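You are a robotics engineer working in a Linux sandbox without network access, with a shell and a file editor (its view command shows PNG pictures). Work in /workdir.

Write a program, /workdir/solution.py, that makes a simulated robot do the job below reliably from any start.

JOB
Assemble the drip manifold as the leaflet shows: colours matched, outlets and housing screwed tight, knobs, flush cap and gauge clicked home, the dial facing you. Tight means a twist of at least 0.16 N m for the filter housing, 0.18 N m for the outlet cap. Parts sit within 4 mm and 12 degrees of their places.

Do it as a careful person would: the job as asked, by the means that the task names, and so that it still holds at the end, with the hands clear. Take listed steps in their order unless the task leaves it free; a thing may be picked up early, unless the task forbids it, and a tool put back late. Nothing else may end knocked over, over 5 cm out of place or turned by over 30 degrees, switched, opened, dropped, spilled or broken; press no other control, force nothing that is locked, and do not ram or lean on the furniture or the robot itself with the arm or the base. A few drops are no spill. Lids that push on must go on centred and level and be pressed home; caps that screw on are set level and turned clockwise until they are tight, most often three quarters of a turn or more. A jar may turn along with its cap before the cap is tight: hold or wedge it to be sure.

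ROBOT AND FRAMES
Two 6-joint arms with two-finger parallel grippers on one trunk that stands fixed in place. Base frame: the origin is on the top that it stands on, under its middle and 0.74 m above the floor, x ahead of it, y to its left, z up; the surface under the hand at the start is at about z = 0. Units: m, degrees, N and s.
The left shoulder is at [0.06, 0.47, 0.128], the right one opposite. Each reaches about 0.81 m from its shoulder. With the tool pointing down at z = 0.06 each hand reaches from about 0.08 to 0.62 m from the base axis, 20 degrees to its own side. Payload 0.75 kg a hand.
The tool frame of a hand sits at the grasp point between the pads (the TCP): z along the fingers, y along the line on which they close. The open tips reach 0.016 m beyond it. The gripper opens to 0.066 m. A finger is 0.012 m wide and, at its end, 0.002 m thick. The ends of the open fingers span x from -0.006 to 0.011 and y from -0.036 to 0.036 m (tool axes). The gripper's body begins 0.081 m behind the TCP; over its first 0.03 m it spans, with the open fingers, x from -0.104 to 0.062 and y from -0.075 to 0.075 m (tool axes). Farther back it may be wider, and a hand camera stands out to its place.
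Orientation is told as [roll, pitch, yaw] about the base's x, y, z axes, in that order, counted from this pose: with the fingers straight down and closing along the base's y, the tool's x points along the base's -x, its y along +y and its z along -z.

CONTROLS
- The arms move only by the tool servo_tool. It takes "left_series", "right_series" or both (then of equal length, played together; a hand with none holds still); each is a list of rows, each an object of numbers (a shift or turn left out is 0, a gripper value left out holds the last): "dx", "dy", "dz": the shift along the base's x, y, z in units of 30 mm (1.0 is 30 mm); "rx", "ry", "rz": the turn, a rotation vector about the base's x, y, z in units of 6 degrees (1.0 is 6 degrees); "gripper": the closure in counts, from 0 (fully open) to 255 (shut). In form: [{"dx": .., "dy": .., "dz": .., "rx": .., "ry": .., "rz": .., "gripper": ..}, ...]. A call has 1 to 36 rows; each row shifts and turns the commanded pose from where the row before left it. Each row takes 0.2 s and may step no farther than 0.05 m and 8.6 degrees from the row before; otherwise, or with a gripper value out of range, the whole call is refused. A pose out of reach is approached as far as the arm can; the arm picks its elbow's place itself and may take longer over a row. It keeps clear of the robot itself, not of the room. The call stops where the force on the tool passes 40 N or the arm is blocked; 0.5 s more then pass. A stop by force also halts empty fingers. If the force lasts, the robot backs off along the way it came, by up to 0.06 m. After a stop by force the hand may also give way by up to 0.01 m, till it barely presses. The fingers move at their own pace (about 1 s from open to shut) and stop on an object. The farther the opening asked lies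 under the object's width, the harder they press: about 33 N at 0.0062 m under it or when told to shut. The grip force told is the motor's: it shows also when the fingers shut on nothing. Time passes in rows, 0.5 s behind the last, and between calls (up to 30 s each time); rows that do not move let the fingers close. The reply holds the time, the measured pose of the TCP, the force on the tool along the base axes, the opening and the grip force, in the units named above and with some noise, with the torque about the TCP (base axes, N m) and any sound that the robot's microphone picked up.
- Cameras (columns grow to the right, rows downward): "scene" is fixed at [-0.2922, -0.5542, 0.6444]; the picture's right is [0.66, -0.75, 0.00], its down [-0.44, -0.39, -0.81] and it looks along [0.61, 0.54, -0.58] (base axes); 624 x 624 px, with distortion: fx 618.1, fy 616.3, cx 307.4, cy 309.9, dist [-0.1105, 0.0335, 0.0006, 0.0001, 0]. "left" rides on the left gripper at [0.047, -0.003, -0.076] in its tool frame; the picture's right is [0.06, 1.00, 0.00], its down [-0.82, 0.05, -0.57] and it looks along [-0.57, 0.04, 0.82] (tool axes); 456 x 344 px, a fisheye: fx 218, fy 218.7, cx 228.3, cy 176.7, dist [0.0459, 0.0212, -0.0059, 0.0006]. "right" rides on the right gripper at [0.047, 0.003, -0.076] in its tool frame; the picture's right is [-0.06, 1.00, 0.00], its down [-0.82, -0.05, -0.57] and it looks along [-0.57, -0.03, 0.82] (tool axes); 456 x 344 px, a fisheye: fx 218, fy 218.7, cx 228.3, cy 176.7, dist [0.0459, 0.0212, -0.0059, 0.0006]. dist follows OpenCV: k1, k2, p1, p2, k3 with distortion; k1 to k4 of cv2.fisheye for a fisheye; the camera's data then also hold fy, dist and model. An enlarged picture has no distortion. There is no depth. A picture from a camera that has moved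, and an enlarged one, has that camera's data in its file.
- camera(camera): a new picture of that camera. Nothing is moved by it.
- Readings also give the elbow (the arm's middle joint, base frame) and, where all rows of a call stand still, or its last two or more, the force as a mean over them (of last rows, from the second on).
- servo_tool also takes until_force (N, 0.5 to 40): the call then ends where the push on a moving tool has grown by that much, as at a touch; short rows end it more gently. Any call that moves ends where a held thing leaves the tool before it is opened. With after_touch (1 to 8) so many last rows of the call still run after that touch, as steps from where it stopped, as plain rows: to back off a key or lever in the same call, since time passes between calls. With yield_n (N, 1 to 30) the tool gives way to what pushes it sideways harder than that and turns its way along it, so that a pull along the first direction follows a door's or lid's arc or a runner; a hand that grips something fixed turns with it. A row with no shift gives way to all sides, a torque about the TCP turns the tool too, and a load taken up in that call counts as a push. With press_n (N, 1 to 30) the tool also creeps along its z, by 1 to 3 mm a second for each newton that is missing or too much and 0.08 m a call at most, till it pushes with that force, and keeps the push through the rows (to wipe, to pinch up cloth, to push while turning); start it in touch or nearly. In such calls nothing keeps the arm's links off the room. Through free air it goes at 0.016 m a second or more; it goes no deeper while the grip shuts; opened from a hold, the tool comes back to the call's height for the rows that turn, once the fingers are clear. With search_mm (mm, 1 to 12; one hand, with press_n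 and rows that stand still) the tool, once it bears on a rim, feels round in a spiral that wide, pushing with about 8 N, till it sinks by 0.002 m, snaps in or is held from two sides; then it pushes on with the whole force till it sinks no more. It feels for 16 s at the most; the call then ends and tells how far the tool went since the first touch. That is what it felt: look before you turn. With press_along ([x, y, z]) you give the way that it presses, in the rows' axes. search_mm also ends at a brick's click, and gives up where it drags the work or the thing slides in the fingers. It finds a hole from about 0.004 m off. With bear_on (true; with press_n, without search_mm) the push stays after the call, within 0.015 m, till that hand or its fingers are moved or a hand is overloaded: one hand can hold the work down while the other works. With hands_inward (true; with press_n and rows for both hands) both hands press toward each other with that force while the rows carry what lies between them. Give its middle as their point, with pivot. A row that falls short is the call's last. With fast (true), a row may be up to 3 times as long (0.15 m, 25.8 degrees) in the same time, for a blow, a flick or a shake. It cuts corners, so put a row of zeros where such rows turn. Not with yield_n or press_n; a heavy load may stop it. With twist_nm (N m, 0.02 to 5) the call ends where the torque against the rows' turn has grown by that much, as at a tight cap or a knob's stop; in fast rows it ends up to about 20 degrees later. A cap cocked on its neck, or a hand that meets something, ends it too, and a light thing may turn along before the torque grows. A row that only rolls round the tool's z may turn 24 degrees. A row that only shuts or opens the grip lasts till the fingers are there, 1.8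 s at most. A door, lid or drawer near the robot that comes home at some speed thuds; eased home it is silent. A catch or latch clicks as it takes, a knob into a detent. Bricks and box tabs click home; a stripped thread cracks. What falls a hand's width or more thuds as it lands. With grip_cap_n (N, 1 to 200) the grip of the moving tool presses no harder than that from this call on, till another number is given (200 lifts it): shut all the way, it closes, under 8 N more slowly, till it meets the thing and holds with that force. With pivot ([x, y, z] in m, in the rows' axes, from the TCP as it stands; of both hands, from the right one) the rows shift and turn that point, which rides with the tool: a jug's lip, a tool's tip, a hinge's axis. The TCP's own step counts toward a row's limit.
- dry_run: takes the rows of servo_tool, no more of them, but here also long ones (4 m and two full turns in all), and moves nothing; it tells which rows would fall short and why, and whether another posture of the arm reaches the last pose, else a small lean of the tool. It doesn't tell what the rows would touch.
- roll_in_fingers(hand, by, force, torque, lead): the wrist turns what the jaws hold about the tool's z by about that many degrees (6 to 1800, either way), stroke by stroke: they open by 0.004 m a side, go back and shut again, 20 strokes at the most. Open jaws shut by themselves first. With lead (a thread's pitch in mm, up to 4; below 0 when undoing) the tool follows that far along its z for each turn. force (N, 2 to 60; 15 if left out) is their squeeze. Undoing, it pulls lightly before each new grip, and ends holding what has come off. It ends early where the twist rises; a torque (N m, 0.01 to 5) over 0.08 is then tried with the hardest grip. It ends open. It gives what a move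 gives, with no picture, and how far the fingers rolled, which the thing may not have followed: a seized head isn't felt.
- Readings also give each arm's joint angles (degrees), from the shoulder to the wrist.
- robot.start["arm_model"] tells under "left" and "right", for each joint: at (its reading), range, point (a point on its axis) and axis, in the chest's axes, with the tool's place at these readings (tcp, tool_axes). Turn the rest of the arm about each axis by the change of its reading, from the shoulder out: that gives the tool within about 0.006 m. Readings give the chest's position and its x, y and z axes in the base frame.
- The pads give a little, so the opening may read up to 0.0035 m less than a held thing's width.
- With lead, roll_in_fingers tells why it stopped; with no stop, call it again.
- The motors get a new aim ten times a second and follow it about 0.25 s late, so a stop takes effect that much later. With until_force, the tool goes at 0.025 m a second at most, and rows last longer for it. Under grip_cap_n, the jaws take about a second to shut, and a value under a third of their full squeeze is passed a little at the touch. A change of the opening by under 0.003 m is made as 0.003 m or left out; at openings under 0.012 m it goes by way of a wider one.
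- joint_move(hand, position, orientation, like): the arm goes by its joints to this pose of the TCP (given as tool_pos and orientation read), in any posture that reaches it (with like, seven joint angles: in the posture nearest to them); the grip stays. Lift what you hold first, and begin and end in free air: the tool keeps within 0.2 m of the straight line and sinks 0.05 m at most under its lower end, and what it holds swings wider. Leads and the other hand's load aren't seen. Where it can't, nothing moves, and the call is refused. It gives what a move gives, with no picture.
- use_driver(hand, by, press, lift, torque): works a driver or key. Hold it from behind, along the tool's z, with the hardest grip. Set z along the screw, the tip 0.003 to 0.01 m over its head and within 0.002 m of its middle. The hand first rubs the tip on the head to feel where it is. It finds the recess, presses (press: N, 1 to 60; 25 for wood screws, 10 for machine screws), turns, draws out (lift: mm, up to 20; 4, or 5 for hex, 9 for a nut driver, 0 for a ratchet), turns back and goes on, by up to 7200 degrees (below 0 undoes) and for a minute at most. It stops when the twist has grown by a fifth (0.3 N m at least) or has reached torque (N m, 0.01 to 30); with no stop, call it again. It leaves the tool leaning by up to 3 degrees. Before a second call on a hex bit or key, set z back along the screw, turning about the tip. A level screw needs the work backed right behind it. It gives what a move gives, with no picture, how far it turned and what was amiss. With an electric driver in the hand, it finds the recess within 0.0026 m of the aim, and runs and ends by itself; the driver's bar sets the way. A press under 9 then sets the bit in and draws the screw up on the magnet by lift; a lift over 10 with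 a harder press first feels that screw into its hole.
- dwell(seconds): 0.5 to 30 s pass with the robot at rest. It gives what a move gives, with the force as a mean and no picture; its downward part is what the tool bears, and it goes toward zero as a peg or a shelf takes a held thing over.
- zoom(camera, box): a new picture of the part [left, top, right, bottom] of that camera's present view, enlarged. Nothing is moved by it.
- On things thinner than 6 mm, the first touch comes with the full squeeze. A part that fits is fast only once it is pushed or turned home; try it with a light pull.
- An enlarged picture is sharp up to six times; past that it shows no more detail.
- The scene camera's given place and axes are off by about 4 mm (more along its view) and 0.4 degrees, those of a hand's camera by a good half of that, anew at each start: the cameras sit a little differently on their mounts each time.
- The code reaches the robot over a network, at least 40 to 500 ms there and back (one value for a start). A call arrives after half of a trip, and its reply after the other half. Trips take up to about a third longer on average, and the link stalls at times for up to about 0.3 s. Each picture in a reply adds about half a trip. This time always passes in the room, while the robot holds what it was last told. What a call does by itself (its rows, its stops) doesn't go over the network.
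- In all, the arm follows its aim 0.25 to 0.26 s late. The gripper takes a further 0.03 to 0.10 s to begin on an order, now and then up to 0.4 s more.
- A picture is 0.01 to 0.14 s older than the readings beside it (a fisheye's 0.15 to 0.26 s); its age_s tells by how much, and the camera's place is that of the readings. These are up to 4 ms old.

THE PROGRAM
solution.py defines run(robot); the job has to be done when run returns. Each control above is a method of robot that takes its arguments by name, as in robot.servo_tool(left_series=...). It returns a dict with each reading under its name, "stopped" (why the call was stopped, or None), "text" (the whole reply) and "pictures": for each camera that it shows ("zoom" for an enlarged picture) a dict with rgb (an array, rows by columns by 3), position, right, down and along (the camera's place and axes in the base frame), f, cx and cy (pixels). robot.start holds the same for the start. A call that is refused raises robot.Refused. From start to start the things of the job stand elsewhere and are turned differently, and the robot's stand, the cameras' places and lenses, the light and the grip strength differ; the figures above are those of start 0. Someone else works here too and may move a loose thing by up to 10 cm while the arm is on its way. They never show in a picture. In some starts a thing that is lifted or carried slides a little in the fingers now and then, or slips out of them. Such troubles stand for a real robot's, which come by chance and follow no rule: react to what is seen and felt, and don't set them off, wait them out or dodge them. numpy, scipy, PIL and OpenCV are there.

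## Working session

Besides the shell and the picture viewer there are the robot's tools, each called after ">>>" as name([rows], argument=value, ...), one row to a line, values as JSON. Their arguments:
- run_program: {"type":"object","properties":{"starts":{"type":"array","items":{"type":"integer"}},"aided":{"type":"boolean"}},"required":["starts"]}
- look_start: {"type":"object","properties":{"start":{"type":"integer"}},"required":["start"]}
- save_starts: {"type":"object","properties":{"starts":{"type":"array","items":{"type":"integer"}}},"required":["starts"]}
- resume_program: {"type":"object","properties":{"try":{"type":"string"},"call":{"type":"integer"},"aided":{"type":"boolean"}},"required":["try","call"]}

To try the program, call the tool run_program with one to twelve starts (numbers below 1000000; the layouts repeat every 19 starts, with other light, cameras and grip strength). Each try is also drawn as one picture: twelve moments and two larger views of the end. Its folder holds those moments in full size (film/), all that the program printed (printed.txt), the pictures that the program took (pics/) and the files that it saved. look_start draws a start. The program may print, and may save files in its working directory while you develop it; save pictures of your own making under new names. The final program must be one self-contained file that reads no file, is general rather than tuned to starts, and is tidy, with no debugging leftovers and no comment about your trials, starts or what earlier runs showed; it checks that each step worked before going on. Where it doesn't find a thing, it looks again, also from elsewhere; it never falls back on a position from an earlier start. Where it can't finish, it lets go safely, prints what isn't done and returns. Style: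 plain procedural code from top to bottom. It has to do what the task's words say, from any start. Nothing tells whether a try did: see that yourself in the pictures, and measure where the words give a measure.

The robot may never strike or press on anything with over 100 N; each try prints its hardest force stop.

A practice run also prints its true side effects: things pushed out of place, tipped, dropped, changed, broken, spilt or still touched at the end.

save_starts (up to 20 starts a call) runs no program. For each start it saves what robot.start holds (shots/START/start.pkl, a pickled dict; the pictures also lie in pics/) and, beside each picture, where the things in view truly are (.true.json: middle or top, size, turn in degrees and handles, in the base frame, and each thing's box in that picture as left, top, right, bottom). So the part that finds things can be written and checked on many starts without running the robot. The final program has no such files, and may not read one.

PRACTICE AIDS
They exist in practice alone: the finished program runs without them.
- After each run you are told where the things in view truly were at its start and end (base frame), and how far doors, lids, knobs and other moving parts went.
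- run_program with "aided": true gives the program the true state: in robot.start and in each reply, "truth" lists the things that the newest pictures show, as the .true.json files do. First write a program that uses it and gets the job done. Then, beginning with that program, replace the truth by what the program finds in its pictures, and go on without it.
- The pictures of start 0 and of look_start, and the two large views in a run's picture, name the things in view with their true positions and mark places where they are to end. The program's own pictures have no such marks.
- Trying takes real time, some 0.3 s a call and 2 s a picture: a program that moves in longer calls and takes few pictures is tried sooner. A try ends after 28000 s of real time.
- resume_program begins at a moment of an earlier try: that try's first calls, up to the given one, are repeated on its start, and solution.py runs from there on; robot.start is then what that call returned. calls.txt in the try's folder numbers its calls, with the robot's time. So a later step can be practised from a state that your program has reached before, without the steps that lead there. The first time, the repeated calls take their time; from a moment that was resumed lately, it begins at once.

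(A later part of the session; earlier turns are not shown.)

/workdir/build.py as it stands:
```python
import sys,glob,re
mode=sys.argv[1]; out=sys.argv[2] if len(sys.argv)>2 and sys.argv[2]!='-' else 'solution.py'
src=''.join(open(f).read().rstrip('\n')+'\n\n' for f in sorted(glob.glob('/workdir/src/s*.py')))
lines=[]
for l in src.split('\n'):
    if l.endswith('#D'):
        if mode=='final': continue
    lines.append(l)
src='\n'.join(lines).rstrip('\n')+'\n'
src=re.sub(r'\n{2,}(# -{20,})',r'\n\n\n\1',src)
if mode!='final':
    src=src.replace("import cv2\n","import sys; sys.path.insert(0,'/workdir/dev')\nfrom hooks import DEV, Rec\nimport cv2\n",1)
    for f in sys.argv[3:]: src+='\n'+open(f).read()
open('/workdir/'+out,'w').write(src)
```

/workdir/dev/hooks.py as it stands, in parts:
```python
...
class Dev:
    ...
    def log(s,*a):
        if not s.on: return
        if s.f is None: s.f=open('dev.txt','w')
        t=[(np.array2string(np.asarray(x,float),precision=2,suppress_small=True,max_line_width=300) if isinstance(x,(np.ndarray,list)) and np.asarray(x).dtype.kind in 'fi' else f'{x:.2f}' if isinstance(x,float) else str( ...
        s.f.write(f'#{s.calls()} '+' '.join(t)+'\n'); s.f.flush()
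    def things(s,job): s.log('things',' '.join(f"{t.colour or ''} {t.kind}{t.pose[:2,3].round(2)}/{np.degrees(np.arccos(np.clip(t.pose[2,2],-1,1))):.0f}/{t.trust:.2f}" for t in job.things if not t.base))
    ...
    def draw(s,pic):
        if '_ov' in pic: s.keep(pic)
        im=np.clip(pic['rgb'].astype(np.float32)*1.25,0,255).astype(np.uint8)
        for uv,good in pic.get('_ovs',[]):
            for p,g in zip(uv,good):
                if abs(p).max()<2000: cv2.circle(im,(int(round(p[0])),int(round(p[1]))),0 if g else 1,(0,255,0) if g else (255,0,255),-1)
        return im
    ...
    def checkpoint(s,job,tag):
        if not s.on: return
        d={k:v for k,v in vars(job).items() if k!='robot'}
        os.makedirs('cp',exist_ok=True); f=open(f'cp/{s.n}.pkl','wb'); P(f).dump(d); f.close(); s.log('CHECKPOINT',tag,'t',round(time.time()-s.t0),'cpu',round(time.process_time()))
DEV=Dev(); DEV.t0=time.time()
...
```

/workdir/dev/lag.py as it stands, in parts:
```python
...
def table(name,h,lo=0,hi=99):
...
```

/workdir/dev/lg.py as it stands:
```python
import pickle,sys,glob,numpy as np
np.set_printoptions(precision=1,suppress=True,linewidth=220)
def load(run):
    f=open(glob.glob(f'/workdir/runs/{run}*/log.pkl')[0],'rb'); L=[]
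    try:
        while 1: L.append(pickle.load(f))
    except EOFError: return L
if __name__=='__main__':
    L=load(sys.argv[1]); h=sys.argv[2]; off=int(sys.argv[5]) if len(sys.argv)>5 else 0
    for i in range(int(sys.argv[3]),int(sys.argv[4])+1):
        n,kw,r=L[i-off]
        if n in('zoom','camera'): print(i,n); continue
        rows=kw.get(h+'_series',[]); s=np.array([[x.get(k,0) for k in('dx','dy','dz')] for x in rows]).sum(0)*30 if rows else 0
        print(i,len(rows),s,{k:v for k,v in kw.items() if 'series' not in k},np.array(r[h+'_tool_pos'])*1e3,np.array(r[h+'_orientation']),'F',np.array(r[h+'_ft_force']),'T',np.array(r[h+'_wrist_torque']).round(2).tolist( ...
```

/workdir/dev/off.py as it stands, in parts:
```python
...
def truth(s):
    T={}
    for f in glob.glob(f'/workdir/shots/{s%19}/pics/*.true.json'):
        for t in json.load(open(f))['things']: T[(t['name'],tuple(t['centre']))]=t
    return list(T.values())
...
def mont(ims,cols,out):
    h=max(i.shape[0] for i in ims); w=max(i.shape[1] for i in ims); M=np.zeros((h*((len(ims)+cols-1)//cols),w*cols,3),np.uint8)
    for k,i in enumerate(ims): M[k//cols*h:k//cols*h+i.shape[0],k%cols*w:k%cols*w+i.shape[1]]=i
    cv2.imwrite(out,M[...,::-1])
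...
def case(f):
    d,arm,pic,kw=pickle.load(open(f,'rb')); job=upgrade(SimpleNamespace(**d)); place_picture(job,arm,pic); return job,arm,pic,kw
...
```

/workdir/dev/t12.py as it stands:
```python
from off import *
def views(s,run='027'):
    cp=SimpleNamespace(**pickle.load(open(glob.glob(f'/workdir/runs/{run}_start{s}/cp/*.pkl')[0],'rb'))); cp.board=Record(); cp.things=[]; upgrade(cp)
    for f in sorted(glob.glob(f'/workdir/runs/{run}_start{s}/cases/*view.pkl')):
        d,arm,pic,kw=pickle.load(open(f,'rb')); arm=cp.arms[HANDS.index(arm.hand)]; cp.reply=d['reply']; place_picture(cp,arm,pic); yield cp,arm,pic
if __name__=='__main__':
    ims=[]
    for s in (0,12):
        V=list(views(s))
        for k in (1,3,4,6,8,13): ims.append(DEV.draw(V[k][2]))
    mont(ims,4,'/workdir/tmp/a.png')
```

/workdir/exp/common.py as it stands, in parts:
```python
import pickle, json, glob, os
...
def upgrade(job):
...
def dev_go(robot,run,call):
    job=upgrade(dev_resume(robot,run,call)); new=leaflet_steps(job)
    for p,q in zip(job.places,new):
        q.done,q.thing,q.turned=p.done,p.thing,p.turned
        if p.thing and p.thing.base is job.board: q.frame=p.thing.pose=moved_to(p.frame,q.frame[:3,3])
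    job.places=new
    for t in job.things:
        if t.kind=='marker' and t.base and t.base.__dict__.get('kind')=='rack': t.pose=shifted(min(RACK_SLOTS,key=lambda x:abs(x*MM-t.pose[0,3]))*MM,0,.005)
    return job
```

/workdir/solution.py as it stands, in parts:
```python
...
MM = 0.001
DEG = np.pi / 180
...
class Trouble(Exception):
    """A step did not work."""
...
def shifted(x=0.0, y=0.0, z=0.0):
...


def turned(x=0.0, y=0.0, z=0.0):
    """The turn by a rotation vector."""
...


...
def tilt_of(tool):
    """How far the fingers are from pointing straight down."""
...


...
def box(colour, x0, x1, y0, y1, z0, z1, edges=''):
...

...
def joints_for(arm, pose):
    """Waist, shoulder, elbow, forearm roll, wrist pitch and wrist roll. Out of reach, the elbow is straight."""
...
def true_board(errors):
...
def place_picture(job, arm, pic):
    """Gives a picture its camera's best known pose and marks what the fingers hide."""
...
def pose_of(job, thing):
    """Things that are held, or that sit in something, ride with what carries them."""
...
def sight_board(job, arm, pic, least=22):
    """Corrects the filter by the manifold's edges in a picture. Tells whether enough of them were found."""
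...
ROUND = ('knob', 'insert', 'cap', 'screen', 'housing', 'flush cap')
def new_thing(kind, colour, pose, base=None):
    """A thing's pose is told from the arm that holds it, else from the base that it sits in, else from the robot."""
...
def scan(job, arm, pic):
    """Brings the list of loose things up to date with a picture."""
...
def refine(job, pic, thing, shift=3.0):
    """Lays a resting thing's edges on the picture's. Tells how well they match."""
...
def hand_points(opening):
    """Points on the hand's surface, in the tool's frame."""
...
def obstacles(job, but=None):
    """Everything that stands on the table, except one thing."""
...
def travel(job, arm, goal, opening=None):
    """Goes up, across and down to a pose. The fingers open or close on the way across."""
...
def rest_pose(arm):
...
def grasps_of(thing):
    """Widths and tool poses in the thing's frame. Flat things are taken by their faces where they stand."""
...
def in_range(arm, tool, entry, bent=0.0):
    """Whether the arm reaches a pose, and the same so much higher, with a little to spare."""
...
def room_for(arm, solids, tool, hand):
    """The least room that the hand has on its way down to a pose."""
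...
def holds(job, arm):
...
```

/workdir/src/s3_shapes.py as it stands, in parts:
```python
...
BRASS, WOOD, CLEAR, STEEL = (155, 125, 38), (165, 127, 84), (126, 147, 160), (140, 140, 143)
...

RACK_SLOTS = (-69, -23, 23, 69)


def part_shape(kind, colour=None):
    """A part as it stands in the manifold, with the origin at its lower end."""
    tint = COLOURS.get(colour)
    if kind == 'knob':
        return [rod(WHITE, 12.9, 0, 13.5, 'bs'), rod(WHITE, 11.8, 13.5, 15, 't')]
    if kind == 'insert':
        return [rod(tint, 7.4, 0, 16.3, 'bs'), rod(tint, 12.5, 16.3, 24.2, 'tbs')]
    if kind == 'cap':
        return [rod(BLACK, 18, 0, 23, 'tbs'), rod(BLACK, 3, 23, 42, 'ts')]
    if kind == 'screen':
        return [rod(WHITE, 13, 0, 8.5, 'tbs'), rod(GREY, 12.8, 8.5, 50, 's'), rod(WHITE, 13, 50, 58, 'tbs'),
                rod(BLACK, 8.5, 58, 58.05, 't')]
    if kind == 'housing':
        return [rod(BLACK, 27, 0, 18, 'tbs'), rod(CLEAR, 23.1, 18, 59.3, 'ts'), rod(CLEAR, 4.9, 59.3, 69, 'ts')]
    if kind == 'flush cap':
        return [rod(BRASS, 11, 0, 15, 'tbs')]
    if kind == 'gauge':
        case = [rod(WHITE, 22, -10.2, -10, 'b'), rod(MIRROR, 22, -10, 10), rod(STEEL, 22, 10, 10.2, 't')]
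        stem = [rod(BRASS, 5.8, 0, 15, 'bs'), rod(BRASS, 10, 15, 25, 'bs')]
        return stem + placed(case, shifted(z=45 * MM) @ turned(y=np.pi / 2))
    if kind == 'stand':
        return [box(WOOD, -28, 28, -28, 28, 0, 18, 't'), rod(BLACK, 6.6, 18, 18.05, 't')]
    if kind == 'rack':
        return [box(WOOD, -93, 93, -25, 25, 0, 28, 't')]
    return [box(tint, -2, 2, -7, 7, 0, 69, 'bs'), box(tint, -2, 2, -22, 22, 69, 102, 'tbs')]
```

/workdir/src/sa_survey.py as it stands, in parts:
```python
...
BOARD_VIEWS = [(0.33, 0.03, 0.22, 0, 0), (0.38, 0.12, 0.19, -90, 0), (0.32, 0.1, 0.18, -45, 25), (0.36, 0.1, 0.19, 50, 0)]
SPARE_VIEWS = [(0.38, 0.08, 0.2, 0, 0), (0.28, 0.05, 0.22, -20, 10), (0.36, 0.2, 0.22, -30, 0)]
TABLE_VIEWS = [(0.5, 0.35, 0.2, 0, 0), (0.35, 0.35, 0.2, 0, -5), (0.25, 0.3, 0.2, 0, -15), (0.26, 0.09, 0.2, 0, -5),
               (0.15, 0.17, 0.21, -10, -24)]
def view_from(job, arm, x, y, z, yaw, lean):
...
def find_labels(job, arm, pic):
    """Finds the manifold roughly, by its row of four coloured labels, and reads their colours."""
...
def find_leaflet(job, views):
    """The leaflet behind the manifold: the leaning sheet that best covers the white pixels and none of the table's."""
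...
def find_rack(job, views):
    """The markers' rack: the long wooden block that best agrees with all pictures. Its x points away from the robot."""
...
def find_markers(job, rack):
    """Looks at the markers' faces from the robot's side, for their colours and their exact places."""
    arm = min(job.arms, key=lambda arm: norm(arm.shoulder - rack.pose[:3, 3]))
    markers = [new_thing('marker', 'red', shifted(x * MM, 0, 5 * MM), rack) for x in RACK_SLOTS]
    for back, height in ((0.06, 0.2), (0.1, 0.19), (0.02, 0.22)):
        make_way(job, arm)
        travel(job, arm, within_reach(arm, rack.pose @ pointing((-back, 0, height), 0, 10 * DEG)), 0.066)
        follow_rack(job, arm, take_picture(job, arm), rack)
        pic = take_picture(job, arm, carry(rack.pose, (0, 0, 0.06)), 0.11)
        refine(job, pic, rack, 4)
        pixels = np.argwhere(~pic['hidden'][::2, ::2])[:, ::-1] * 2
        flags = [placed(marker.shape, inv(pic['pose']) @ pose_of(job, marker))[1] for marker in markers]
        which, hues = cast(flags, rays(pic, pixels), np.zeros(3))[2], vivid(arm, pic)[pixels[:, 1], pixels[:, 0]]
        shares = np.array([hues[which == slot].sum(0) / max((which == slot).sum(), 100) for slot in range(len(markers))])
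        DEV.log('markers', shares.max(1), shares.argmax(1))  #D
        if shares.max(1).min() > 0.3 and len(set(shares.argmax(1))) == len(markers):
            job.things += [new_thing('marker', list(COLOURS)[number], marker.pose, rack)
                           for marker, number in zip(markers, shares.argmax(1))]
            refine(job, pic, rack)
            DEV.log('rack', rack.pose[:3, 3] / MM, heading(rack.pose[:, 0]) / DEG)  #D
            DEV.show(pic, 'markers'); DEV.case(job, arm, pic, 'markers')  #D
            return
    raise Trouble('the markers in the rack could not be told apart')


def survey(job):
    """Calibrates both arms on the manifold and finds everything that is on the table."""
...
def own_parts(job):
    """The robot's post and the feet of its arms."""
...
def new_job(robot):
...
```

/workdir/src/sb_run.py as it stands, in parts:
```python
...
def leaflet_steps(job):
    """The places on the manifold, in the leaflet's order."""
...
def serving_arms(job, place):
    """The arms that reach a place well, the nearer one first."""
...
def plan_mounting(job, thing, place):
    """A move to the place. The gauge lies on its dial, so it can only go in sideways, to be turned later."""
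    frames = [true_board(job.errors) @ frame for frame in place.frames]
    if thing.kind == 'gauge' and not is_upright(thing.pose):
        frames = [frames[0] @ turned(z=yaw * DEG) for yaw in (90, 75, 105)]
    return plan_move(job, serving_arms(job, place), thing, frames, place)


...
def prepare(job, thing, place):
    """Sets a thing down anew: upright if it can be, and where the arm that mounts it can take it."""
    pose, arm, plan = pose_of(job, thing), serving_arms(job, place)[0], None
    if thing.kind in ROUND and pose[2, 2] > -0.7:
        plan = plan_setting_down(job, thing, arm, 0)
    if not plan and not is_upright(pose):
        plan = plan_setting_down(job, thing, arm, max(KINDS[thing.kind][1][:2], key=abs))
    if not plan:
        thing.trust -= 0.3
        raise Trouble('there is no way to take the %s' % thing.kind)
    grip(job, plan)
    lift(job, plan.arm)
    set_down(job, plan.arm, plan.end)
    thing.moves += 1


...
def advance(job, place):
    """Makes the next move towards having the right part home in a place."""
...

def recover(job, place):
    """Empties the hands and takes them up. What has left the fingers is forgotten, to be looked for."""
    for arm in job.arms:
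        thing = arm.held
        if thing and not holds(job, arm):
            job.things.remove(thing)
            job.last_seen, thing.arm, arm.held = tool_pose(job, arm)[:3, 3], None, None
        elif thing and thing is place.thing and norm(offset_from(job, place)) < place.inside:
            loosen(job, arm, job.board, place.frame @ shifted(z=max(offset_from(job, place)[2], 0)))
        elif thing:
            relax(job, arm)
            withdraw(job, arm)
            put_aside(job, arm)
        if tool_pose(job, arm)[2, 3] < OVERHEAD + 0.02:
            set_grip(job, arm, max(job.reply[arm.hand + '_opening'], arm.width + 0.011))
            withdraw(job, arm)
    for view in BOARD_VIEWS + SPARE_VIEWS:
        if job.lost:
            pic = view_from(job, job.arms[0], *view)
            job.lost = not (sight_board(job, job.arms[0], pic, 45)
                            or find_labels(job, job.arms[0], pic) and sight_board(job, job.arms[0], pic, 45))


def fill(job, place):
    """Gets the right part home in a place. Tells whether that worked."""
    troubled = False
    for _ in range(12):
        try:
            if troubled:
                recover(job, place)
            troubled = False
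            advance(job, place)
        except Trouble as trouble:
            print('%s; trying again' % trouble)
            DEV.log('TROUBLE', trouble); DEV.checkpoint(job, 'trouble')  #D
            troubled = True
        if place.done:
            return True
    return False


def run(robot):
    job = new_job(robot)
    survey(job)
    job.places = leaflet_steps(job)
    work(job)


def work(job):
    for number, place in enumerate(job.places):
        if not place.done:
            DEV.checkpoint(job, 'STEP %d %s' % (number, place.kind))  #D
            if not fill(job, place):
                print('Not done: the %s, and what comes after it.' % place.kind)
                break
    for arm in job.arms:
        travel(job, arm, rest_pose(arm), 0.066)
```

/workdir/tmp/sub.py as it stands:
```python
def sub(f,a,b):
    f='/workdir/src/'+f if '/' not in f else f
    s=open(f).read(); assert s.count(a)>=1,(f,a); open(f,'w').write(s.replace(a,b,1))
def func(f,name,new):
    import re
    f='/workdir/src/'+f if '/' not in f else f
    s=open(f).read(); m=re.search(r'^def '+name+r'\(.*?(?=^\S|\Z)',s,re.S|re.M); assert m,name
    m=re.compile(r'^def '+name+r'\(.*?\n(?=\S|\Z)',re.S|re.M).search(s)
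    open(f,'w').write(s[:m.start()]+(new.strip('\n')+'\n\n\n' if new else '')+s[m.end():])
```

```bash
cd /workdir; python - <<'E'
import sys; sys.path.insert(0,'/workdir/tmp')
from sub import *
sub('s3_shapes.py',"return [box(WOOD, -93, 93, -25, 25, 0, 28, 't')]","return [box(WOOD, -95, 95, -25.3, 25.3, 0, 28, 't')]")
E
python build.py dev solution.py exp/common.py; cd dev; ls ../runs/*/cases/*_markers.pkl; cat > t24.py <<'E'
from off import *
ims=[]
for f in sorted(glob.glob('/workdir/runs/0*/cases/*_markers.pkl'))[-14:]:
    try: job,arm,pic,kw=case(f)
    except Exception as e: print(f,e); continue
    rack=[t for t in job.things if t.kind=='rack'][0]; ms=[t for t in job.things if t.base is rack]
    xs=[min(RACK_SLOTS,key=lambda x:abs(x*MM-t.pose[0,3])) for t in ms]; p0=rack.pose; out=[]
    for lean in (-3,0,3):
        rack.pose=p0
        for t,x in zip(ms,xs): t.pose=shifted(x*MM,0,.017)@turned(y=lean*DEG)@shifted(z=-.012)
        pic.pop('_ovs',0); refine(job,pic,rack); pic.pop('_ovs',0); m=refine(job,pic,rack); out.append((round(m,2),(rack.pose[:3,3]*1e3).round(1)))
    ims.append(cv2.resize(DEV.draw(pic),(340,340)))
    T=np.mean([t['centre'] for t in truth(int(f.split('start')[1].split('/')[0])) if t['name']=='line marker'],0)
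    print(f[14:26],out,T*1e3)
mont(ims,4,'/workdir/tmp/a.png')
E
python t24.py
```

```text
../runs/028_start0/cases/0041_markers.pkl
../runs/028_start2/cases/0041_markers.pkl
../runs/028_start3/cases/0041_markers.pkl
../runs/028_start7/cases/0041_markers.pkl
../runs/032_start0/cases/0041_markers.pkl
../runs/032_start1/cases/0041_markers.pkl
../runs/032_start2/cases/0041_markers.pkl
../runs/032_start4/cases/0041_markers.pkl
028_start0/c [(np.float64(0.75), array([ 344.8, -297.6,    1.2])), (np.float64(0.84), array([ 341.5, -297.5,    0.5])), (np.float64(0.84), array([ 339.2, -297.5,   -0.2]))] [ 344. -298.   56.]
028_start2/c [(np.float64(0.73), array([ 394.2, -351. ,    0. ])), (np.float64(0.8), array([ 389.9, -350.6,   -0.1])), (np.float64(0.8), array([ 387. , -350.3,   -0.9]))] [ 383.75 -352.5    56.  ]
028_start3/c [(np.float64(0.78), array([ 320.7, -355.6,   -1.9])), (np.float64(0.83), array([ 316.1, -355.8,   -1.8])), (np.float64(0.82), array([ 314.3, -355.9,   -2.6]))] [ 312.   -352.25   56.  ]
028_start7/c [(np.float64(0.73), array([ 461.9, -392.1,   -0. ])), (np.float64(0.8), array([ 458.4, -391.4,   -0.5])), (np.float64(0.83), array([ 455.7, -390.9,   -1.2]))] [ 456.5  -390.75   56.  ]
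032_start0/c [(np.float64(0.75), array([ 345.1, -297.3,    0.6])), (np.float64(0.82), array([ 340.8, -297.4,    0.5])), (np.float64(0.84), array([ 338.2, -297.4,   -0.4]))] [ 344. -298.   56.]
032_start1/c [(np.float64(0.71), array([ 421.9, -388.4,    1.9])), (np.float64(0.78), array([ 417.4, -387.1,    1.9])), (np.float64(0.79), array([ 414.8, -386.3,    1.1]))] [ 417.75 -382.     56.  ]
032_start2/c [(np.float64(0.73), array([ 393.6, -351.2,   -0.2])), (np.float64(0.81), array([ 389.2, -350.8,   -0.3])), (np.float64(0.83), array([ 386.4, -350.5,   -0.9]))] [ 383.75 -352.5    56.  ]
032_start4/c [(np.float64(0.73), array([ 401.9, -368.6,    1.8])), (np.float64(0.8), array([ 398.8, -367.8,    1.1])), (np.float64(0.83), array([ 396.1, -367.2,    0.4]))] [ 391.25 -371.     56.  ]
```

```bash
cd /workdir; grep -h "CHECKPOINT STEP" runs/032_start4/dev.txt | tail -22; cat dev/t16.py; cat dev/bias.py; free -m
```

```text
#41 CHECKPOINT STEP 0 knob t 99 cpu 10
#65 CHECKPOINT STEP 1 knob t 176 cpu 12
#90 CHECKPOINT STEP 2 knob t 243 cpu 15
#113 CHECKPOINT STEP 3 knob t 304 cpu 17
#137 CHECKPOINT STEP 4 insert t 357 cpu 19
#162 CHECKPOINT STEP 5 insert t 416 cpu 20
#184 CHECKPOINT STEP 6 insert t 469 cpu 21
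#209 CHECKPOINT STEP 7 insert t 545 cpu 23
#230 CHECKPOINT STEP 8 cap t 589 cpu 25
#331 CHECKPOINT STEP 9 cap t 924 cpu 27
#420 CHECKPOINT STEP 10 cap t 1253 cpu 30
#476 CHECKPOINT STEP 11 cap t 1455 cpu 32
#536 CHECKPOINT STEP 12 screen t 1686 cpu 34
#558 CHECKPOINT STEP 13 housing t 1734 cpu 35
#643 CHECKPOINT STEP 14 flush cap t 2036 cpu 38
#665 CHECKPOINT STEP 15 gauge t 2091 cpu 40
#714 CHECKPOINT STEP 16 marker t 2213 cpu 43
#866 CHECKPOINT STEP 17 marker t 2565 cpu 53
#891 CHECKPOINT STEP 18 marker t 2623 cpu 54
from t14 import *
import solution
for s in map(int,sys.argv[1:]):
    V=list(views(s)); job=V[0][0]; job.things=[]
    job.fixtures=own_parts(job)+find_leaflet(job,[(a,p) for _,a,p in V]); rack=find_rack(job,[(a,p) for _,a,p in V]); job.things=[rack]+[new_thing('marker',c,shifted(x*MM,0,.005),rack) for x,c in zip((-69,-23,23,69),('blue','green','red','orange'))]
    for _,arm,pic in V: scan(job,arm,pic)
    out=[]
    def note(plan,star): out.append('%s%s/%.0f/%.0f/%.0f'%(plan.arm.hand[0],star,tilt_of(plan.start@plan.grasp)/DEG,plan.tilt/DEG,plan.cost))
    def mo(job,plan,place):
        t=plan.thing; note(plan,''); t.base=job.board; t.pose=place.frame=inv(true_board(job.errors))@plan.end; place.thing=t
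        place.done=t.kind in ROUND or abs(heading(place.frame[:,0]))<.2
        if place.twist: plan.arm.grasp,plan.arm.width=plan.grasp,plan.width; out.append('(%.0f)'%(np.ptp(free_turn(plan.arm,obstacles(job,t),plan.end,plan.grasp,hand_points(plan.width+.011)))/DEG))
        if t.kind=='gauge': out.append('(yaw %.0f room %.0f)'%(heading(place.frame[:,0])/DEG,plan.room/MM))
    def gr(job,plan): note(plan,'*'); plan.thing.pose=plan.end; plan.thing.trust=1
    solution.mount=mo; solution.grip=gr; solution.lift=solution.set_down=solution.recover=lambda *a:0; solution.look_for=lambda *a:out.append('LOOK'); t0=time.time()
    for p in leaflet_steps(job):
        out.append('|'+p.kind[:3])
        if not fill(job,p): out.append('FAIL')
    print(s,round(time.time()-t0),' '.join(out))
import sys,re,glob,numpy as np
np.set_printoptions(precision=1,suppress=True,linewidth=200)
from lg import load
R={}
for d in sorted(glob.glob(f'/workdir/runs/{sys.argv[1]}*')):
    L=load(d.split('/')[-1])
    for l in open(d+'/dev.txt'):
        w=l.split(); v=lambda: np.array(l.split('[')[1].split(']')[0].split(),float)
        if w[1]=='TAKE': kind=w[3]; col=w[2]; hand='left' if ' left ' in l else 'right'; first=None
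        if w[1]=='in': tilt=v()[4]
        if w[1]=='dip': first=v()
        if w[1]=='sunk':
            n=int(w[0][1:]); r=L[n][2]; yaw=np.radians(r[hand+'_orientation'][2]); c,s=np.cos(yaw),np.sin(yaw); o=v()
            R.setdefault(kind,[]).append((c*o[0]+s*o[1],-s*o[0]+c*o[1],o[2],tilt,col,hand[0]))
for k,v in R.items():
    a=np.array([x[:4] for x in v]); print(k,len(a),'mean',a.mean(0),'sd',a.std(0))
    if k=='insert': print('   ',' '.join(f'{x[4][0]}{x[5]}({x[0]:.1f},{x[1]:.1f},{x[3]:.0f})' for x in v))
               total        used        free      shared  buff/cache   available
Mem:            3984         365        3382          13         465        3618
Swap:              0           0           0
```

```bash
cd /workdir; python - <<'E'
import sys; sys.path.insert(0,'/workdir/tmp')
from sub import *
sub('s3_shapes.py',"RACK_SLOTS = (-69, -23, 23, 69)\n","# The markers lean a little in their rack.\nRACK_SLOTS = [shifted(x * MM, 0, 17 * MM) @ turned(y=3 * DEG) @ shifted(z=-12 * MM) for x in (-69, -23, 23, 69)]\n")
sub('sa_survey.py',"markers = [new_thing('marker', 'red', shifted(x * MM, 0, 5 * MM), rack) for x in RACK_SLOTS]","markers = [new_thing('marker', 'red', slot, rack) for slot in RACK_SLOTS]")
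func('sa_survey.py','survey','''def survey(job, aside):
    """Calibrates both arms on the manifold and finds everything that is on the table."""
    views, job.things = [], []
    for arm in job.arms:
        sightings = 0
        for view in np.add(BOARD_VIEWS + SPARE_VIEWS, (aside, aside, 0, 0, 0)):
            views.append((arm, view_from(job, arm, *view)))
            if job.labels or find_labels(job, *views[-1]):
                sightings += sight_board(job, *views[-1], 45)
            if sightings == len(BOARD_VIEWS):
                break
        if sightings < 2:
            job.labels = None
            raise Trouble('the manifold was not found')
        views += [(arm, view_from(job, arm, *view)) for view in np.add(TABLE_VIEWS, (0, aside, 0, 0, 0))]
    for arm, pic in views:
        place_picture(job, arm, pic)
    job.fixtures = own_parts(job) + find_leaflet(job, views)
    rack = find_rack(job, views)
    if not rack:
        raise Trouble('the rack with the markers was not found')
    job.things.append(rack)
    find_markers(job, rack)
    for arm, pic in views:
        scan(job, arm, pic)
    DEV.things(job)  #D


def get_to_know(job):
    """Surveys the table, from other viewpoints if need be."""
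    for aside in (0, 0.03, -0.03):
        try:
            return survey(job, aside)
        except Trouble as trouble:
            print('%s; looking again' % trouble)
            DEV.log('TROUBLE', trouble)  #D
    raise Trouble('the things of the job were not found')
''')
s=open('src/sb_run.py').read()
s=s[:s.index('def fill(')]+'''def fill(job, place):
    """Gets the right part home in a place."""
    troubled = False
    for _ in range(12):
        try:
            if troubled:
                recover(job)
            troubled = False
            advance(job, place)
        except Trouble as trouble:
            print('%s; trying again' % trouble)
            DEV.log('TROUBLE', trouble); DEV.checkpoint(job, 'trouble')  #D
            troubled = True
        if place.done:
            return
    raise Trouble('the %s could not be fitted' % place.kind)


def stand_back(job):
    """Lets go of whatever is held and takes both hands clear."""
    for _ in range(3):
        try:
            recover(job)
            for arm in job.arms:
                travel(job, arm, rest_pose(arm), 0.066)
            return
        except Trouble as trouble:
            print(trouble)


def run(robot):
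    job = new_job(robot)
    try:
        get_to_know(job)
        job.places = leaflet_steps(job)
        for place in job.places:
            DEV.checkpoint(job, 'STEP %d %s' % ([other is place for other in job.places].index(True), place.kind))  #D
            fill(job, place)
    except Trouble as trouble:
        print('Giving up: %s.' % trouble)
    stand_back(job)
    undone = [' '.join(filter(None, (place.colour, place.kind))) for place in job.places if not place.done]
    if undone or not job.places:
        print('Not done: %s.' % (', '.join(undone) or 'the whole assembly'))
    else:
        print('The manifold is assembled.')
'''
open('src/sb_run.py','w').write(s)
sub('sb_run.py','''def recover(job, place):''','''def recover(job):''')
sub('sb_run.py','''        thing = arm.held
        if thing and not holds(job, arm):''','''        thing = arm.held
        place = next((place for place in job.places if place.thing is thing and not place.done), None)
        if thing and not holds(job, arm):''')
sub('sb_run.py','''elif thing and thing is place.thing and norm''','''elif thing and place and norm''')
c=open('exp/common.py').read()
c=c.replace("t.pose=shifted(min(RACK_SLOTS,key=lambda x:abs(x*MM-t.pose[0,3]))*MM,0,.005)","t.pose=min(RACK_SLOTS,key=lambda x:abs(x[0,3]-t.pose[0,3]))")
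c+='''
def work(job):
    try:
        for k,place in enumerate(job.places):
            if not place.done:
                DEV.checkpoint(job,'STEP %d %s'%(k,place.kind)); fill(job,place)
    except Trouble as trouble: print('Giving up',trouble)
    stand_back(job)
'''
open('exp/common.py','w').write(c)
t=open('dev/t16.py').read()
t=t.replace("new_thing('marker',c,shifted(x*MM,0,.005),rack) for x,c in zip((-69,-23,23,69),","new_thing('marker',c,x,rack) for x,c in zip(RACK_SLOTS,").replace("        if not fill(job,p): out.append('FAIL')","        try: fill(job,p)\n        except Trouble: out.append('FAIL')")
open('dev/t16.py','w').write(t)
E
python build.py dev solution.py exp/common.py; cd dev; (python t16.py 0 1 2 3 4 > ../tmp/o1.txt 2>&1 &  python t16.py 5 7 8 10 12 > ../tmp/o2.txt 2>&1; wait); cat ../tmp/o1.txt ../tmp/o2.txt
```

```text
0 24 |kno l/0/0/3 |kno r/0/0/3 |kno r/8/8/3 |kno r/0/0/3 |ins l/8/8/8 |ins r/8/8/7 |ins r/7/7/7 |ins l*/0/0/0 r/7/7/7 |cap l/8/8/4 (120) |cap r/0/0/1 (300) |cap r/0/0/1 (290) |cap l*/0/0/0 r/0/0/1 (300) |scr l/0/0/0 |hou l*/36/60/24 l/0/0/0 (290) |flu l/0/0/11 |gau l*/45/45/35 l/45/45/21 (yaw 90 room 10) l/0/0/12 (yaw 0 room 12) |mar r/30/30/10 |mar r/15/15/3 |mar r/3/0/1 |mar r/3/0/1
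1 16 |kno r/0/0/3 |kno r/0/0/3 |kno r/8/8/4 |kno r/0/0/3 |ins l*/0/0/0 r/8/8/7 |ins l*/0/0/0 r/7/7/7 |ins r/7/7/7 |ins r/15/15/8 |cap r/15/15/5 (130) |cap r/0/0/1 (300) |cap r/15/15/3 (290) |cap l*/8/8/2 r*/45/45/22 r/0/0/1 (300) |scr l/0/0/0 |hou l*/44/52/24 l/0/0/1 (290) |flu l/0/0/11 |gau l/45/45/21 (yaw 90 room 10) l/15/15/13 (yaw 0 room 12) |mar r/23/23/6 |mar r/8/8/2 |mar r/3/0/1 |mar r/3/0/1
2 15 |kno r/15/15/4 |kno r/0/0/3 |kno r/0/0/3 |kno r/0/0/3 |ins l/23/23/10 |ins r/8/8/7 |ins r/7/7/7 |ins l*/0/0/0 r/7/7/7 |cap l/23/23/9 (100) |cap r/8/8/5 (110) |cap r/7/7/2 (300) |cap r/30/30/10 (190) |scr l/8/8/1 |hou l*/44/52/27 l/0/0/0 (300) |flu l/0/0/10 |gau l/38/52/23 (yaw 90 room 7) l/8/8/12 (yaw -0 room 12) |mar r/38/38/14 |mar r/23/23/6 |mar r/8/8/1 |mar r/3/0/1
3 16 |kno l/0/0/3 |kno r/0/0/3 |kno r/0/0/3 |kno r/0/0/3 |ins l/15/15/8 |ins l*/0/0/0 r/8/8/7 |ins r/8/8/7 |ins r/7/7/7 |cap l/15/15/6 (120) |cap r/15/15/6 (120) |cap r/0/0/1 (290) |cap l*/0/0/0 r/0/0/1 (300) |scr l/0/0/0 |hou l*/36/60/33 l/0/0/1 (300) |flu l/0/0/11 |gau l/45/45/20 (yaw 90 room 10) l/0/0/12 (yaw -0 room 12) |mar r/38/38/14 |mar r/23/23/6 |mar r/8/8/1 |mar r/3/0/1
4 12 |kno l/8/8/3 |kno r/0/0/3 |kno r/0/0/3 |kno r/8/8/3 |ins l/15/15/8 |ins r/8/8/7 |ins r/7/7/7 |ins r/7/7/7 |cap l/23/23/9 (100) |cap r/15/15/5 (130) |cap r/0/0/1 (290) |cap r/0/0/1 (290) |scr l/0/0/0 |hou l*/44/52/23 l/0/0/1 (300) |flu l/0/0/11 |gau l*/0/0/0 l/45/45/21 (yaw 90 room 10) l/8/8/12 (yaw 0 room 12) |mar r/38/38/14 |mar r/23/23/6 |mar r/8/8/1 |mar r/3/0/1
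5 12 |kno l/0/0/3 |kno l/8/8/3 |kno r/0/0/3 |kno r/0/0/3 |ins l/8/8/7 |ins l/15/15/8 |ins r/8/8/7 |ins r/7/7/7 |cap l/0/0/1 (290) |cap l/15/15/8 (90) |cap r/8/8/4 (130) |cap r/8/8/2 (290) |scr l/0/0/0 |hou l*/44/52/24 l/0/0/1 (290) |flu l/0/0/10 |gau l/45/45/22 (yaw 90 room 10) l/0/0/12 (yaw 0 room 12) |mar r/53/52/27 |mar r/38/38/14 |mar r/23/23/6 |mar r/8/8/1
7 14 |kno l/8/8/3 |kno r/0/0/3 |kno r/0/0/3 |kno r/0/0/3 |ins l/15/15/8 |ins l*/0/0/0 r/8/8/7 |ins r/7/7/7 |ins r/7/7/7 |cap l/23/23/10 (100) |cap r/8/8/4 (120) |cap r/0/0/1 (290) |cap r/0/0/1 (290) |scr l/0/0/0 |hou l*/36/60/24 l/0/0/0 (300) |flu l/0/0/10 |gau l/30/60/25 (yaw 90 room 6) l/8/8/12 (yaw -0 room 12) |mar r/38/38/14 |mar r/23/23/6 |mar r/8/8/1 |mar r/3/0/1
8 18 |kno l/0/0/3 |kno r/0/0/3 |kno r/0/0/3 |kno r/0/0/3 |ins l/7/7/7 |ins l/8/8/7 |ins r/8/8/7 |ins l*/0/0/0 r/7/7/7 |cap l/0/0/1 (290) |cap r/8/8/5 (110) |cap r/0/0/1 (300) |cap r/0/0/1 (290) |scr l/0/0/0 |hou l*/36/60/24 l/0/0/0 (290) |flu l/0/0/11 |gau l*/0/0/0 l/45/45/21 (yaw 90 room 10) l/0/0/12 (yaw 0 room 12) |mar r/38/38/14 |mar r/23/23/6 |mar r/3/0/1 |mar r/3/0/1
10 13 |kno l/15/15/4 |kno r/0/0/3 |kno r/0/0/3 |kno r/0/0/3 |ins l/15/15/8 |ins r/30/30/14 |ins r/8/8/7 |ins r/7/7/7 |cap l/23/23/10 (100) |cap r/8/8/5 (110) |cap r/0/0/1 (290) |cap r/0/0/1 (290) |scr l/0/0/0 |hou l*/44/52/23 l/0/0/0 (300) |flu l/0/0/11 |gau l/45/45/21 (yaw 90 room 10) l/8/8/12 (yaw 0 room 12) |mar r/38/38/14 |mar r/23/23/6 |mar r/8/8/2 |mar r/3/0/1
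12 24 |kno r/0/0/3 |kno r/0/0/3 |kno r/0/0/3 |kno r/0/0/3 |ins r/8/8/7 |ins r/15/15/8 |ins r/8/8/7 |ins r/7/7/7 |cap r/8/8/5 (110) |cap r/0/0/1 (300) |cap r/23/23/6 (290) |cap l*/0/0/1 r*/45/45/22 r/0/0/2 (290) |scr l/8/8/1 |hou l*/36/60/25 l/15/15/4 (140) |flu l/8/8/12 |gau l*/0/0/0 l*/0/0/0 l*/0/0/0 l*/0/0/0 l*/0/0/0 l*/0/0/0 l*/0/0/0 l*/0/0/0 l*/0/0/0 l*/0/0/0 l*/0/0/0 l*/0/0/0 FAIL |mar r/23/23/6 |mar r/8/8/1 |mar r/3/0/1 |mar r/3/0/1
```

```bash
cd /workdir/dev; cat > t25.py <<'E'
from t14 import *
import solution
s=12
V=list(views(s)); job=V[0][0]; job.things=[]
job.fixtures=own_parts(job)+find_leaflet(job,[(a,p) for _,a,p in V])
for _,arm,pic in V: scan(job,arm,pic)
print(job.errors[:3])
g=[t for t in job.things if t.kind=='gauge'][0]; job.things=[g]
P=leaflet_steps(job)
for p in P[:15]:
    t=new_thing(p.kind,p.colour,p.frame,job.board); job.things.append(t)
place=P[15]; solids=obstacles(job,g); print(g.pose)
for arm in job.arms:
  for yaw in (60,75,90,105,120,-60,-75,-90,-105,-120):
    fr=true_board(job.errors)@place.frame@turned(z=yaw*DEG)
    for w,gr in grasps_of(g):
        tool=fr@gr
        if tilt_of(tool)<67*DEG and tilt_of(g.pose@gr)<67*DEG:
            j=joints_for(arm,tool)/DEG
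            if in_range(arm,tool,place.entry+.008,25*DEG): print(arm.hand,yaw,w,round(tilt_of(tool)/DEG),round(tilt_of(g.pose@gr)/DEG),j.round(),round(room_for(arm,solids,tool,hand_points(w+.011))/MM,1))
E
python t25.py
```

```text
[ 0.45 -0.06  0.02]
[[-0.   -0.42  0.91  0.25]
 [ 0.   -0.91 -0.42  0.36]
 [ 1.    0.    0.    0.01]
 [ 0.    0.    0.    1.  ]]
left 60 0.044 60 30 [-33.  63.  38. -61.  81. -83.] -10.7
left 60 0.044 52 38 [-35.  62.  35. -53.  81. -88.] -7.4
left 60 0.044 45 45 [-37.  62.  30. -45.  82. -93.] -7.3
left 60 0.044 45 45 [-37.  62.  30. -45.  82.  87.] -7.3
left 60 0.044 52 38 [-35.  62.  35. -53.  81.  92.] -7.4
left 60 0.044 60 30 [-33.  63.  38. -61.  81.  97.] -10.7
left 75 0.044 60 30 [-34.  52.  59. -66.  62. -80.] -8.4
left 75 0.044 52 38 [-36.  51.  55. -56.  63. -89.] -4.3
left 75 0.044 45 45 [-38.  52.  51. -46.  65. -98.] 1.8
left 75 0.044 38 52 [ -40.   53.   45.  -36.   68. -106.] 5.3
left 75 0.044 30 60 [ -42.   56.   37.  -27.   74. -114.] 10.4
left 75 0.044 30 60 [-42.  56.  37. -27.  74.  66.] 10.4
left 75 0.044 38 52 [-40.  53.  45. -36.  68.  74.] 5.3
left 75 0.044 45 45 [-38.  52.  51. -46.  65.  82.] 1.8
left 75 0.044 52 38 [-36.  51.  55. -56.  63.  91.] -4.3
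left 75 0.044 60 30 [-34.  52.  59. -66.  62. 100.] -8.4
left 90 0.044 60 30 [-37.  44.  74. -74.  45. -80.] 6.1
left 90 0.044 52 38 [-38.  44.  69. -59.  45. -94.] 7.1
left 90 0.044 45 45 [ -40.   45.   63.  -45.   49. -108.] 9.9
left 90 0.044 38 52 [ -42.   46.   56.  -33.   54. -119.] 12.0
left 90 0.044 30 60 [ -44.   49.   48.  -24.   63. -128.] 12.0
left 90 0.044 30 60 [-44.  49.  48. -24.  63.  52.] 12.0
left 90 0.044 38 52 [-42.  46.  56. -33.  54.  61.] 9.2
left 90 0.044 45 45 [-40.  45.  63. -45.  49.  72.] 4.6
left 90 0.044 52 38 [-38.  44.  69. -59.  45.  86.] 1.9
left 90 0.044 60 30 [-37.  44.  74. -74.  45. 100.] -2.0
left 105 0.044 60 30 [-41.  39.  83. -85.  28. -78.] -8.4
left 105 0.044 52 38 [ -42.   39.   78.  -60.   29. -103.] -4.3
left 105 0.044 45 45 [ -44.   40.   72.  -39.   34. -124.] 1.8
left 105 0.044 38 52 [ -45.   42.   64.  -26.   43. -137.] 5.3
left 105 0.044 30 60 [ -46.   46.   55.  -17.   54. -145.] 10.4
left 105 0.044 30 60 [-46.  46.  55. -17.  54.  35.] 10.4
left 105 0.044 38 52 [-45.  42.  64. -26.  43.  43.] 5.3
left 105 0.044 45 45 [-44.  40.  72. -39.  34.  56.] 1.8
left 105 0.044 52 38 [-42.  39.  78. -60.  29.  77.] -4.3
left 105 0.044 60 30 [-41.  39.  83. -85.  28. 102.] -8.4
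left 120 0.044 45 45 [ -48.   37.   76.  -19.   24. -155.] -7.3
left 120 0.044 38 52 [ -49.   40.   68.  -11.   36. -163.] -3.2
left 120 0.044 30 60 [ -49.   44.   58.   -6.   49. -167.] 2.3
left 120 0.044 30 60 [-49.  44.  58.  -6.  49.  13.] 2.3
left 120 0.044 38 52 [-49.  40.  68. -11.  36.  17.] -3.2
left 120 0.044 45 45 [-48.  37.  76. -19.  24.  25.] -7.3
right -60 0.044 60 30 [33. 65. 34. 61. 84. 83.] 1.1
right -60 0.044 52 38 [34. 64. 31. 53. 84. 88.] 7.6
right -60 0.044 52 38 [ 34.  64.  31.  53.  84. -92.] 7.6
right -60 0.044 60 30 [ 33.  65.  34.  61.  84. -97.] 1.1
right -75 0.044 60 30 [34. 53. 57. 65. 65. 80.] -5.3
right -75 0.044 52 38 [35. 52. 54. 56. 65. 88.] 6.3
right -75 0.044 45 45 [37. 53. 49. 46. 67. 97.] 11.9
right -75 0.044 38 52 [ 39.  54.  43.  36.  71. 104.] 12.0
right -75 0.044 30 60 [ 41.  56.  36.  28.  76. 111.] 12.0
right -75 0.044 30 60 [ 41.  56.  36.  28.  76. -69.] 12.0
right -75 0.044 38 52 [ 39.  54.  43.  36.  71. -76.] 12.0
right -75 0.044 45 45 [ 37.  53.  49.  46.  67. -83.] 12.0
right -75 0.044 52 38 [ 35.  52.  54.  56.  65. -92.] 12.0
right -75 0.044 60 30 [  34.   53.   57.   65.   65. -100.] 6.9
right -90 0.044 60 30 [36. 45. 72. 73. 48. 79.] -5.3
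right -90 0.044 52 38 [38. 44. 68. 59. 48. 93.] 1.3
right -90 0.044 45 45 [ 39.  45.  62.  46.  51. 105.] 9.4
right -90 0.044 38 52 [ 41.  47.  56.  34.  56. 116.] 12.0
right -90 0.044 30 60 [ 43.  50.  48.  25.  64. 125.] 12.0
right -90 0.044 30 60 [ 43.  50.  48.  25.  64. -55.] 12.0
right -90 0.044 38 52 [ 41.  47.  56.  34.  56. -64.] 12.0
right -90 0.044 45 45 [ 39.  45.  62.  46.  51. -75.] 12.0
right -90 0.044 52 38 [ 38.  44.  68.  59.  48. -87.] 8.5
right -90 0.044 60 30 [  36.   45.   72.   73.   48. -101.] -2.5
right -105 0.044 60 30 [40. 39. 82. 83. 31. 78.] -5.3
right -105 0.044 52 38 [ 41.  39.  77.  60.  31. 101.] 6.3
right -105 0.044 45 45 [ 43.  40.  71.  41.  36. 120.] 11.9
right -105 0.044 38 52 [ 44.  42.  64.  28.  45. 133.] 12.0
right -105 0.044 30 60 [ 45.  46.  55.  18.  55. 142.] 12.0
right -105 0.044 30 60 [ 45.  46.  55.  18.  55. -38.] 12.0
right -105 0.044 38 52 [ 44.  42.  64.  28.  45. -47.] 12.0
right -105 0.044 45 45 [ 43.  40.  71.  41.  36. -60.] 12.0
right -105 0.044 52 38 [ 41.  39.  77.  60.  31. -79.] 12.0
right -105 0.044 60 30 [  40.   39.   82.   83.   31. -102.] 6.9
right -120 0.044 45 45 [ 47.  37.  76.  25.  25. 147.] 12.0
right -120 0.044 38 52 [ 48.  40.  68.  14.  36. 158.] 12.0
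right -120 0.044 30 60 [ 48.  43.  59.   9.  49. 163.] 12.0
right -120 0.044 30 60 [ 48.  43.  59.   9.  49. -17.] 12.0
right -120 0.044 38 52 [ 48.  40.  68.  14.  36. -22.] 12.0
right -120 0.044 45 45 [ 47.  37.  76.  25.  25. -33.] 12.0
```

```bash
cd /workdir; python - <<'E'
import sys; sys.path.insert(0,'/workdir/tmp')
from sub import *
sub('sb_run.py',"for yaw in (90, 75, 105)]","for yaw in (90, 75, 105, -90, -75, -105)]")
sub('sb_run.py',"""    pose, arm, plan = pose_of(job, thing), serving_arms(job, place)[0], None
""","""    pose, arms, plan = pose_of(job, thing), serving_arms(job, place), None
    arm = arms[0] if thing.kind in ROUND else min(arms, key=lambda arm: norm(arm.shoulder - pose[:3, 3]))
""")
E
python build.py dev solution.py exp/common.py; cd dev; (python t16.py 0 12 > ../tmp/o1.txt 2>&1 &  python t16.py 4 8 1 > ../tmp/o2.txt 2>&1; wait); cat ../tmp/o1.txt ../tmp/o2.txt | sed 's/|kno.*|flu//'
```

```text
0 22  l/0/0/11 |gau l*/45/45/35 l/45/45/21 (yaw 90 room 10) l/0/0/12 (yaw 0 room 12) |mar r/30/30/10 |mar r/15/15/3 |mar r/3/0/1 |mar r/3/0/1
12 17  l/8/8/12 |gau l*/0/0/0 l/45/45/21 (yaw 90 room 10) l/30/30/18 (yaw -0 room 12) |mar r/23/23/6 |mar r/8/8/1 |mar r/3/0/1 |mar r/3/0/1
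4 12  l/0/0/11 |gau l*/0/0/0 l/45/45/21 (yaw 90 room 10) l/8/8/12 (yaw 0 room 12) |mar r/38/38/14 |mar r/23/23/6 |mar r/8/8/1 |mar r/3/0/1
8 17  l/0/0/11 |gau l*/0/0/0 r/38/52/21 (yaw -105 room 12) l/8/7/6 (yaw 0 room 12) |mar r/38/38/14 |mar r/23/23/6 |mar r/3/0/1 |mar r/3/0/1
1 15  l/0/0/11 |gau l/45/45/21 (yaw 90 room 10) l/15/15/13 (yaw 0 room 12) |mar r/23/23/6 |mar r/8/8/2 |mar r/3/0/1 |mar r/3/0/1
```

```bash
cd /workdir; (nohup sh -c 'for i in $(seq 1 200); do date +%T; free -m | sed -n 2p; ps aux | grep -c "[s]olution"; sleep 60; done' > tmp/mem.txt 2>&1 &) ; df -h /workdir | tail -1; du -sh runs/032_start4; du -sh runs
```

```text
/dev/vda        252G  3.5G   78G   5% /
369M	runs/032_start4
1.7G	runs
```

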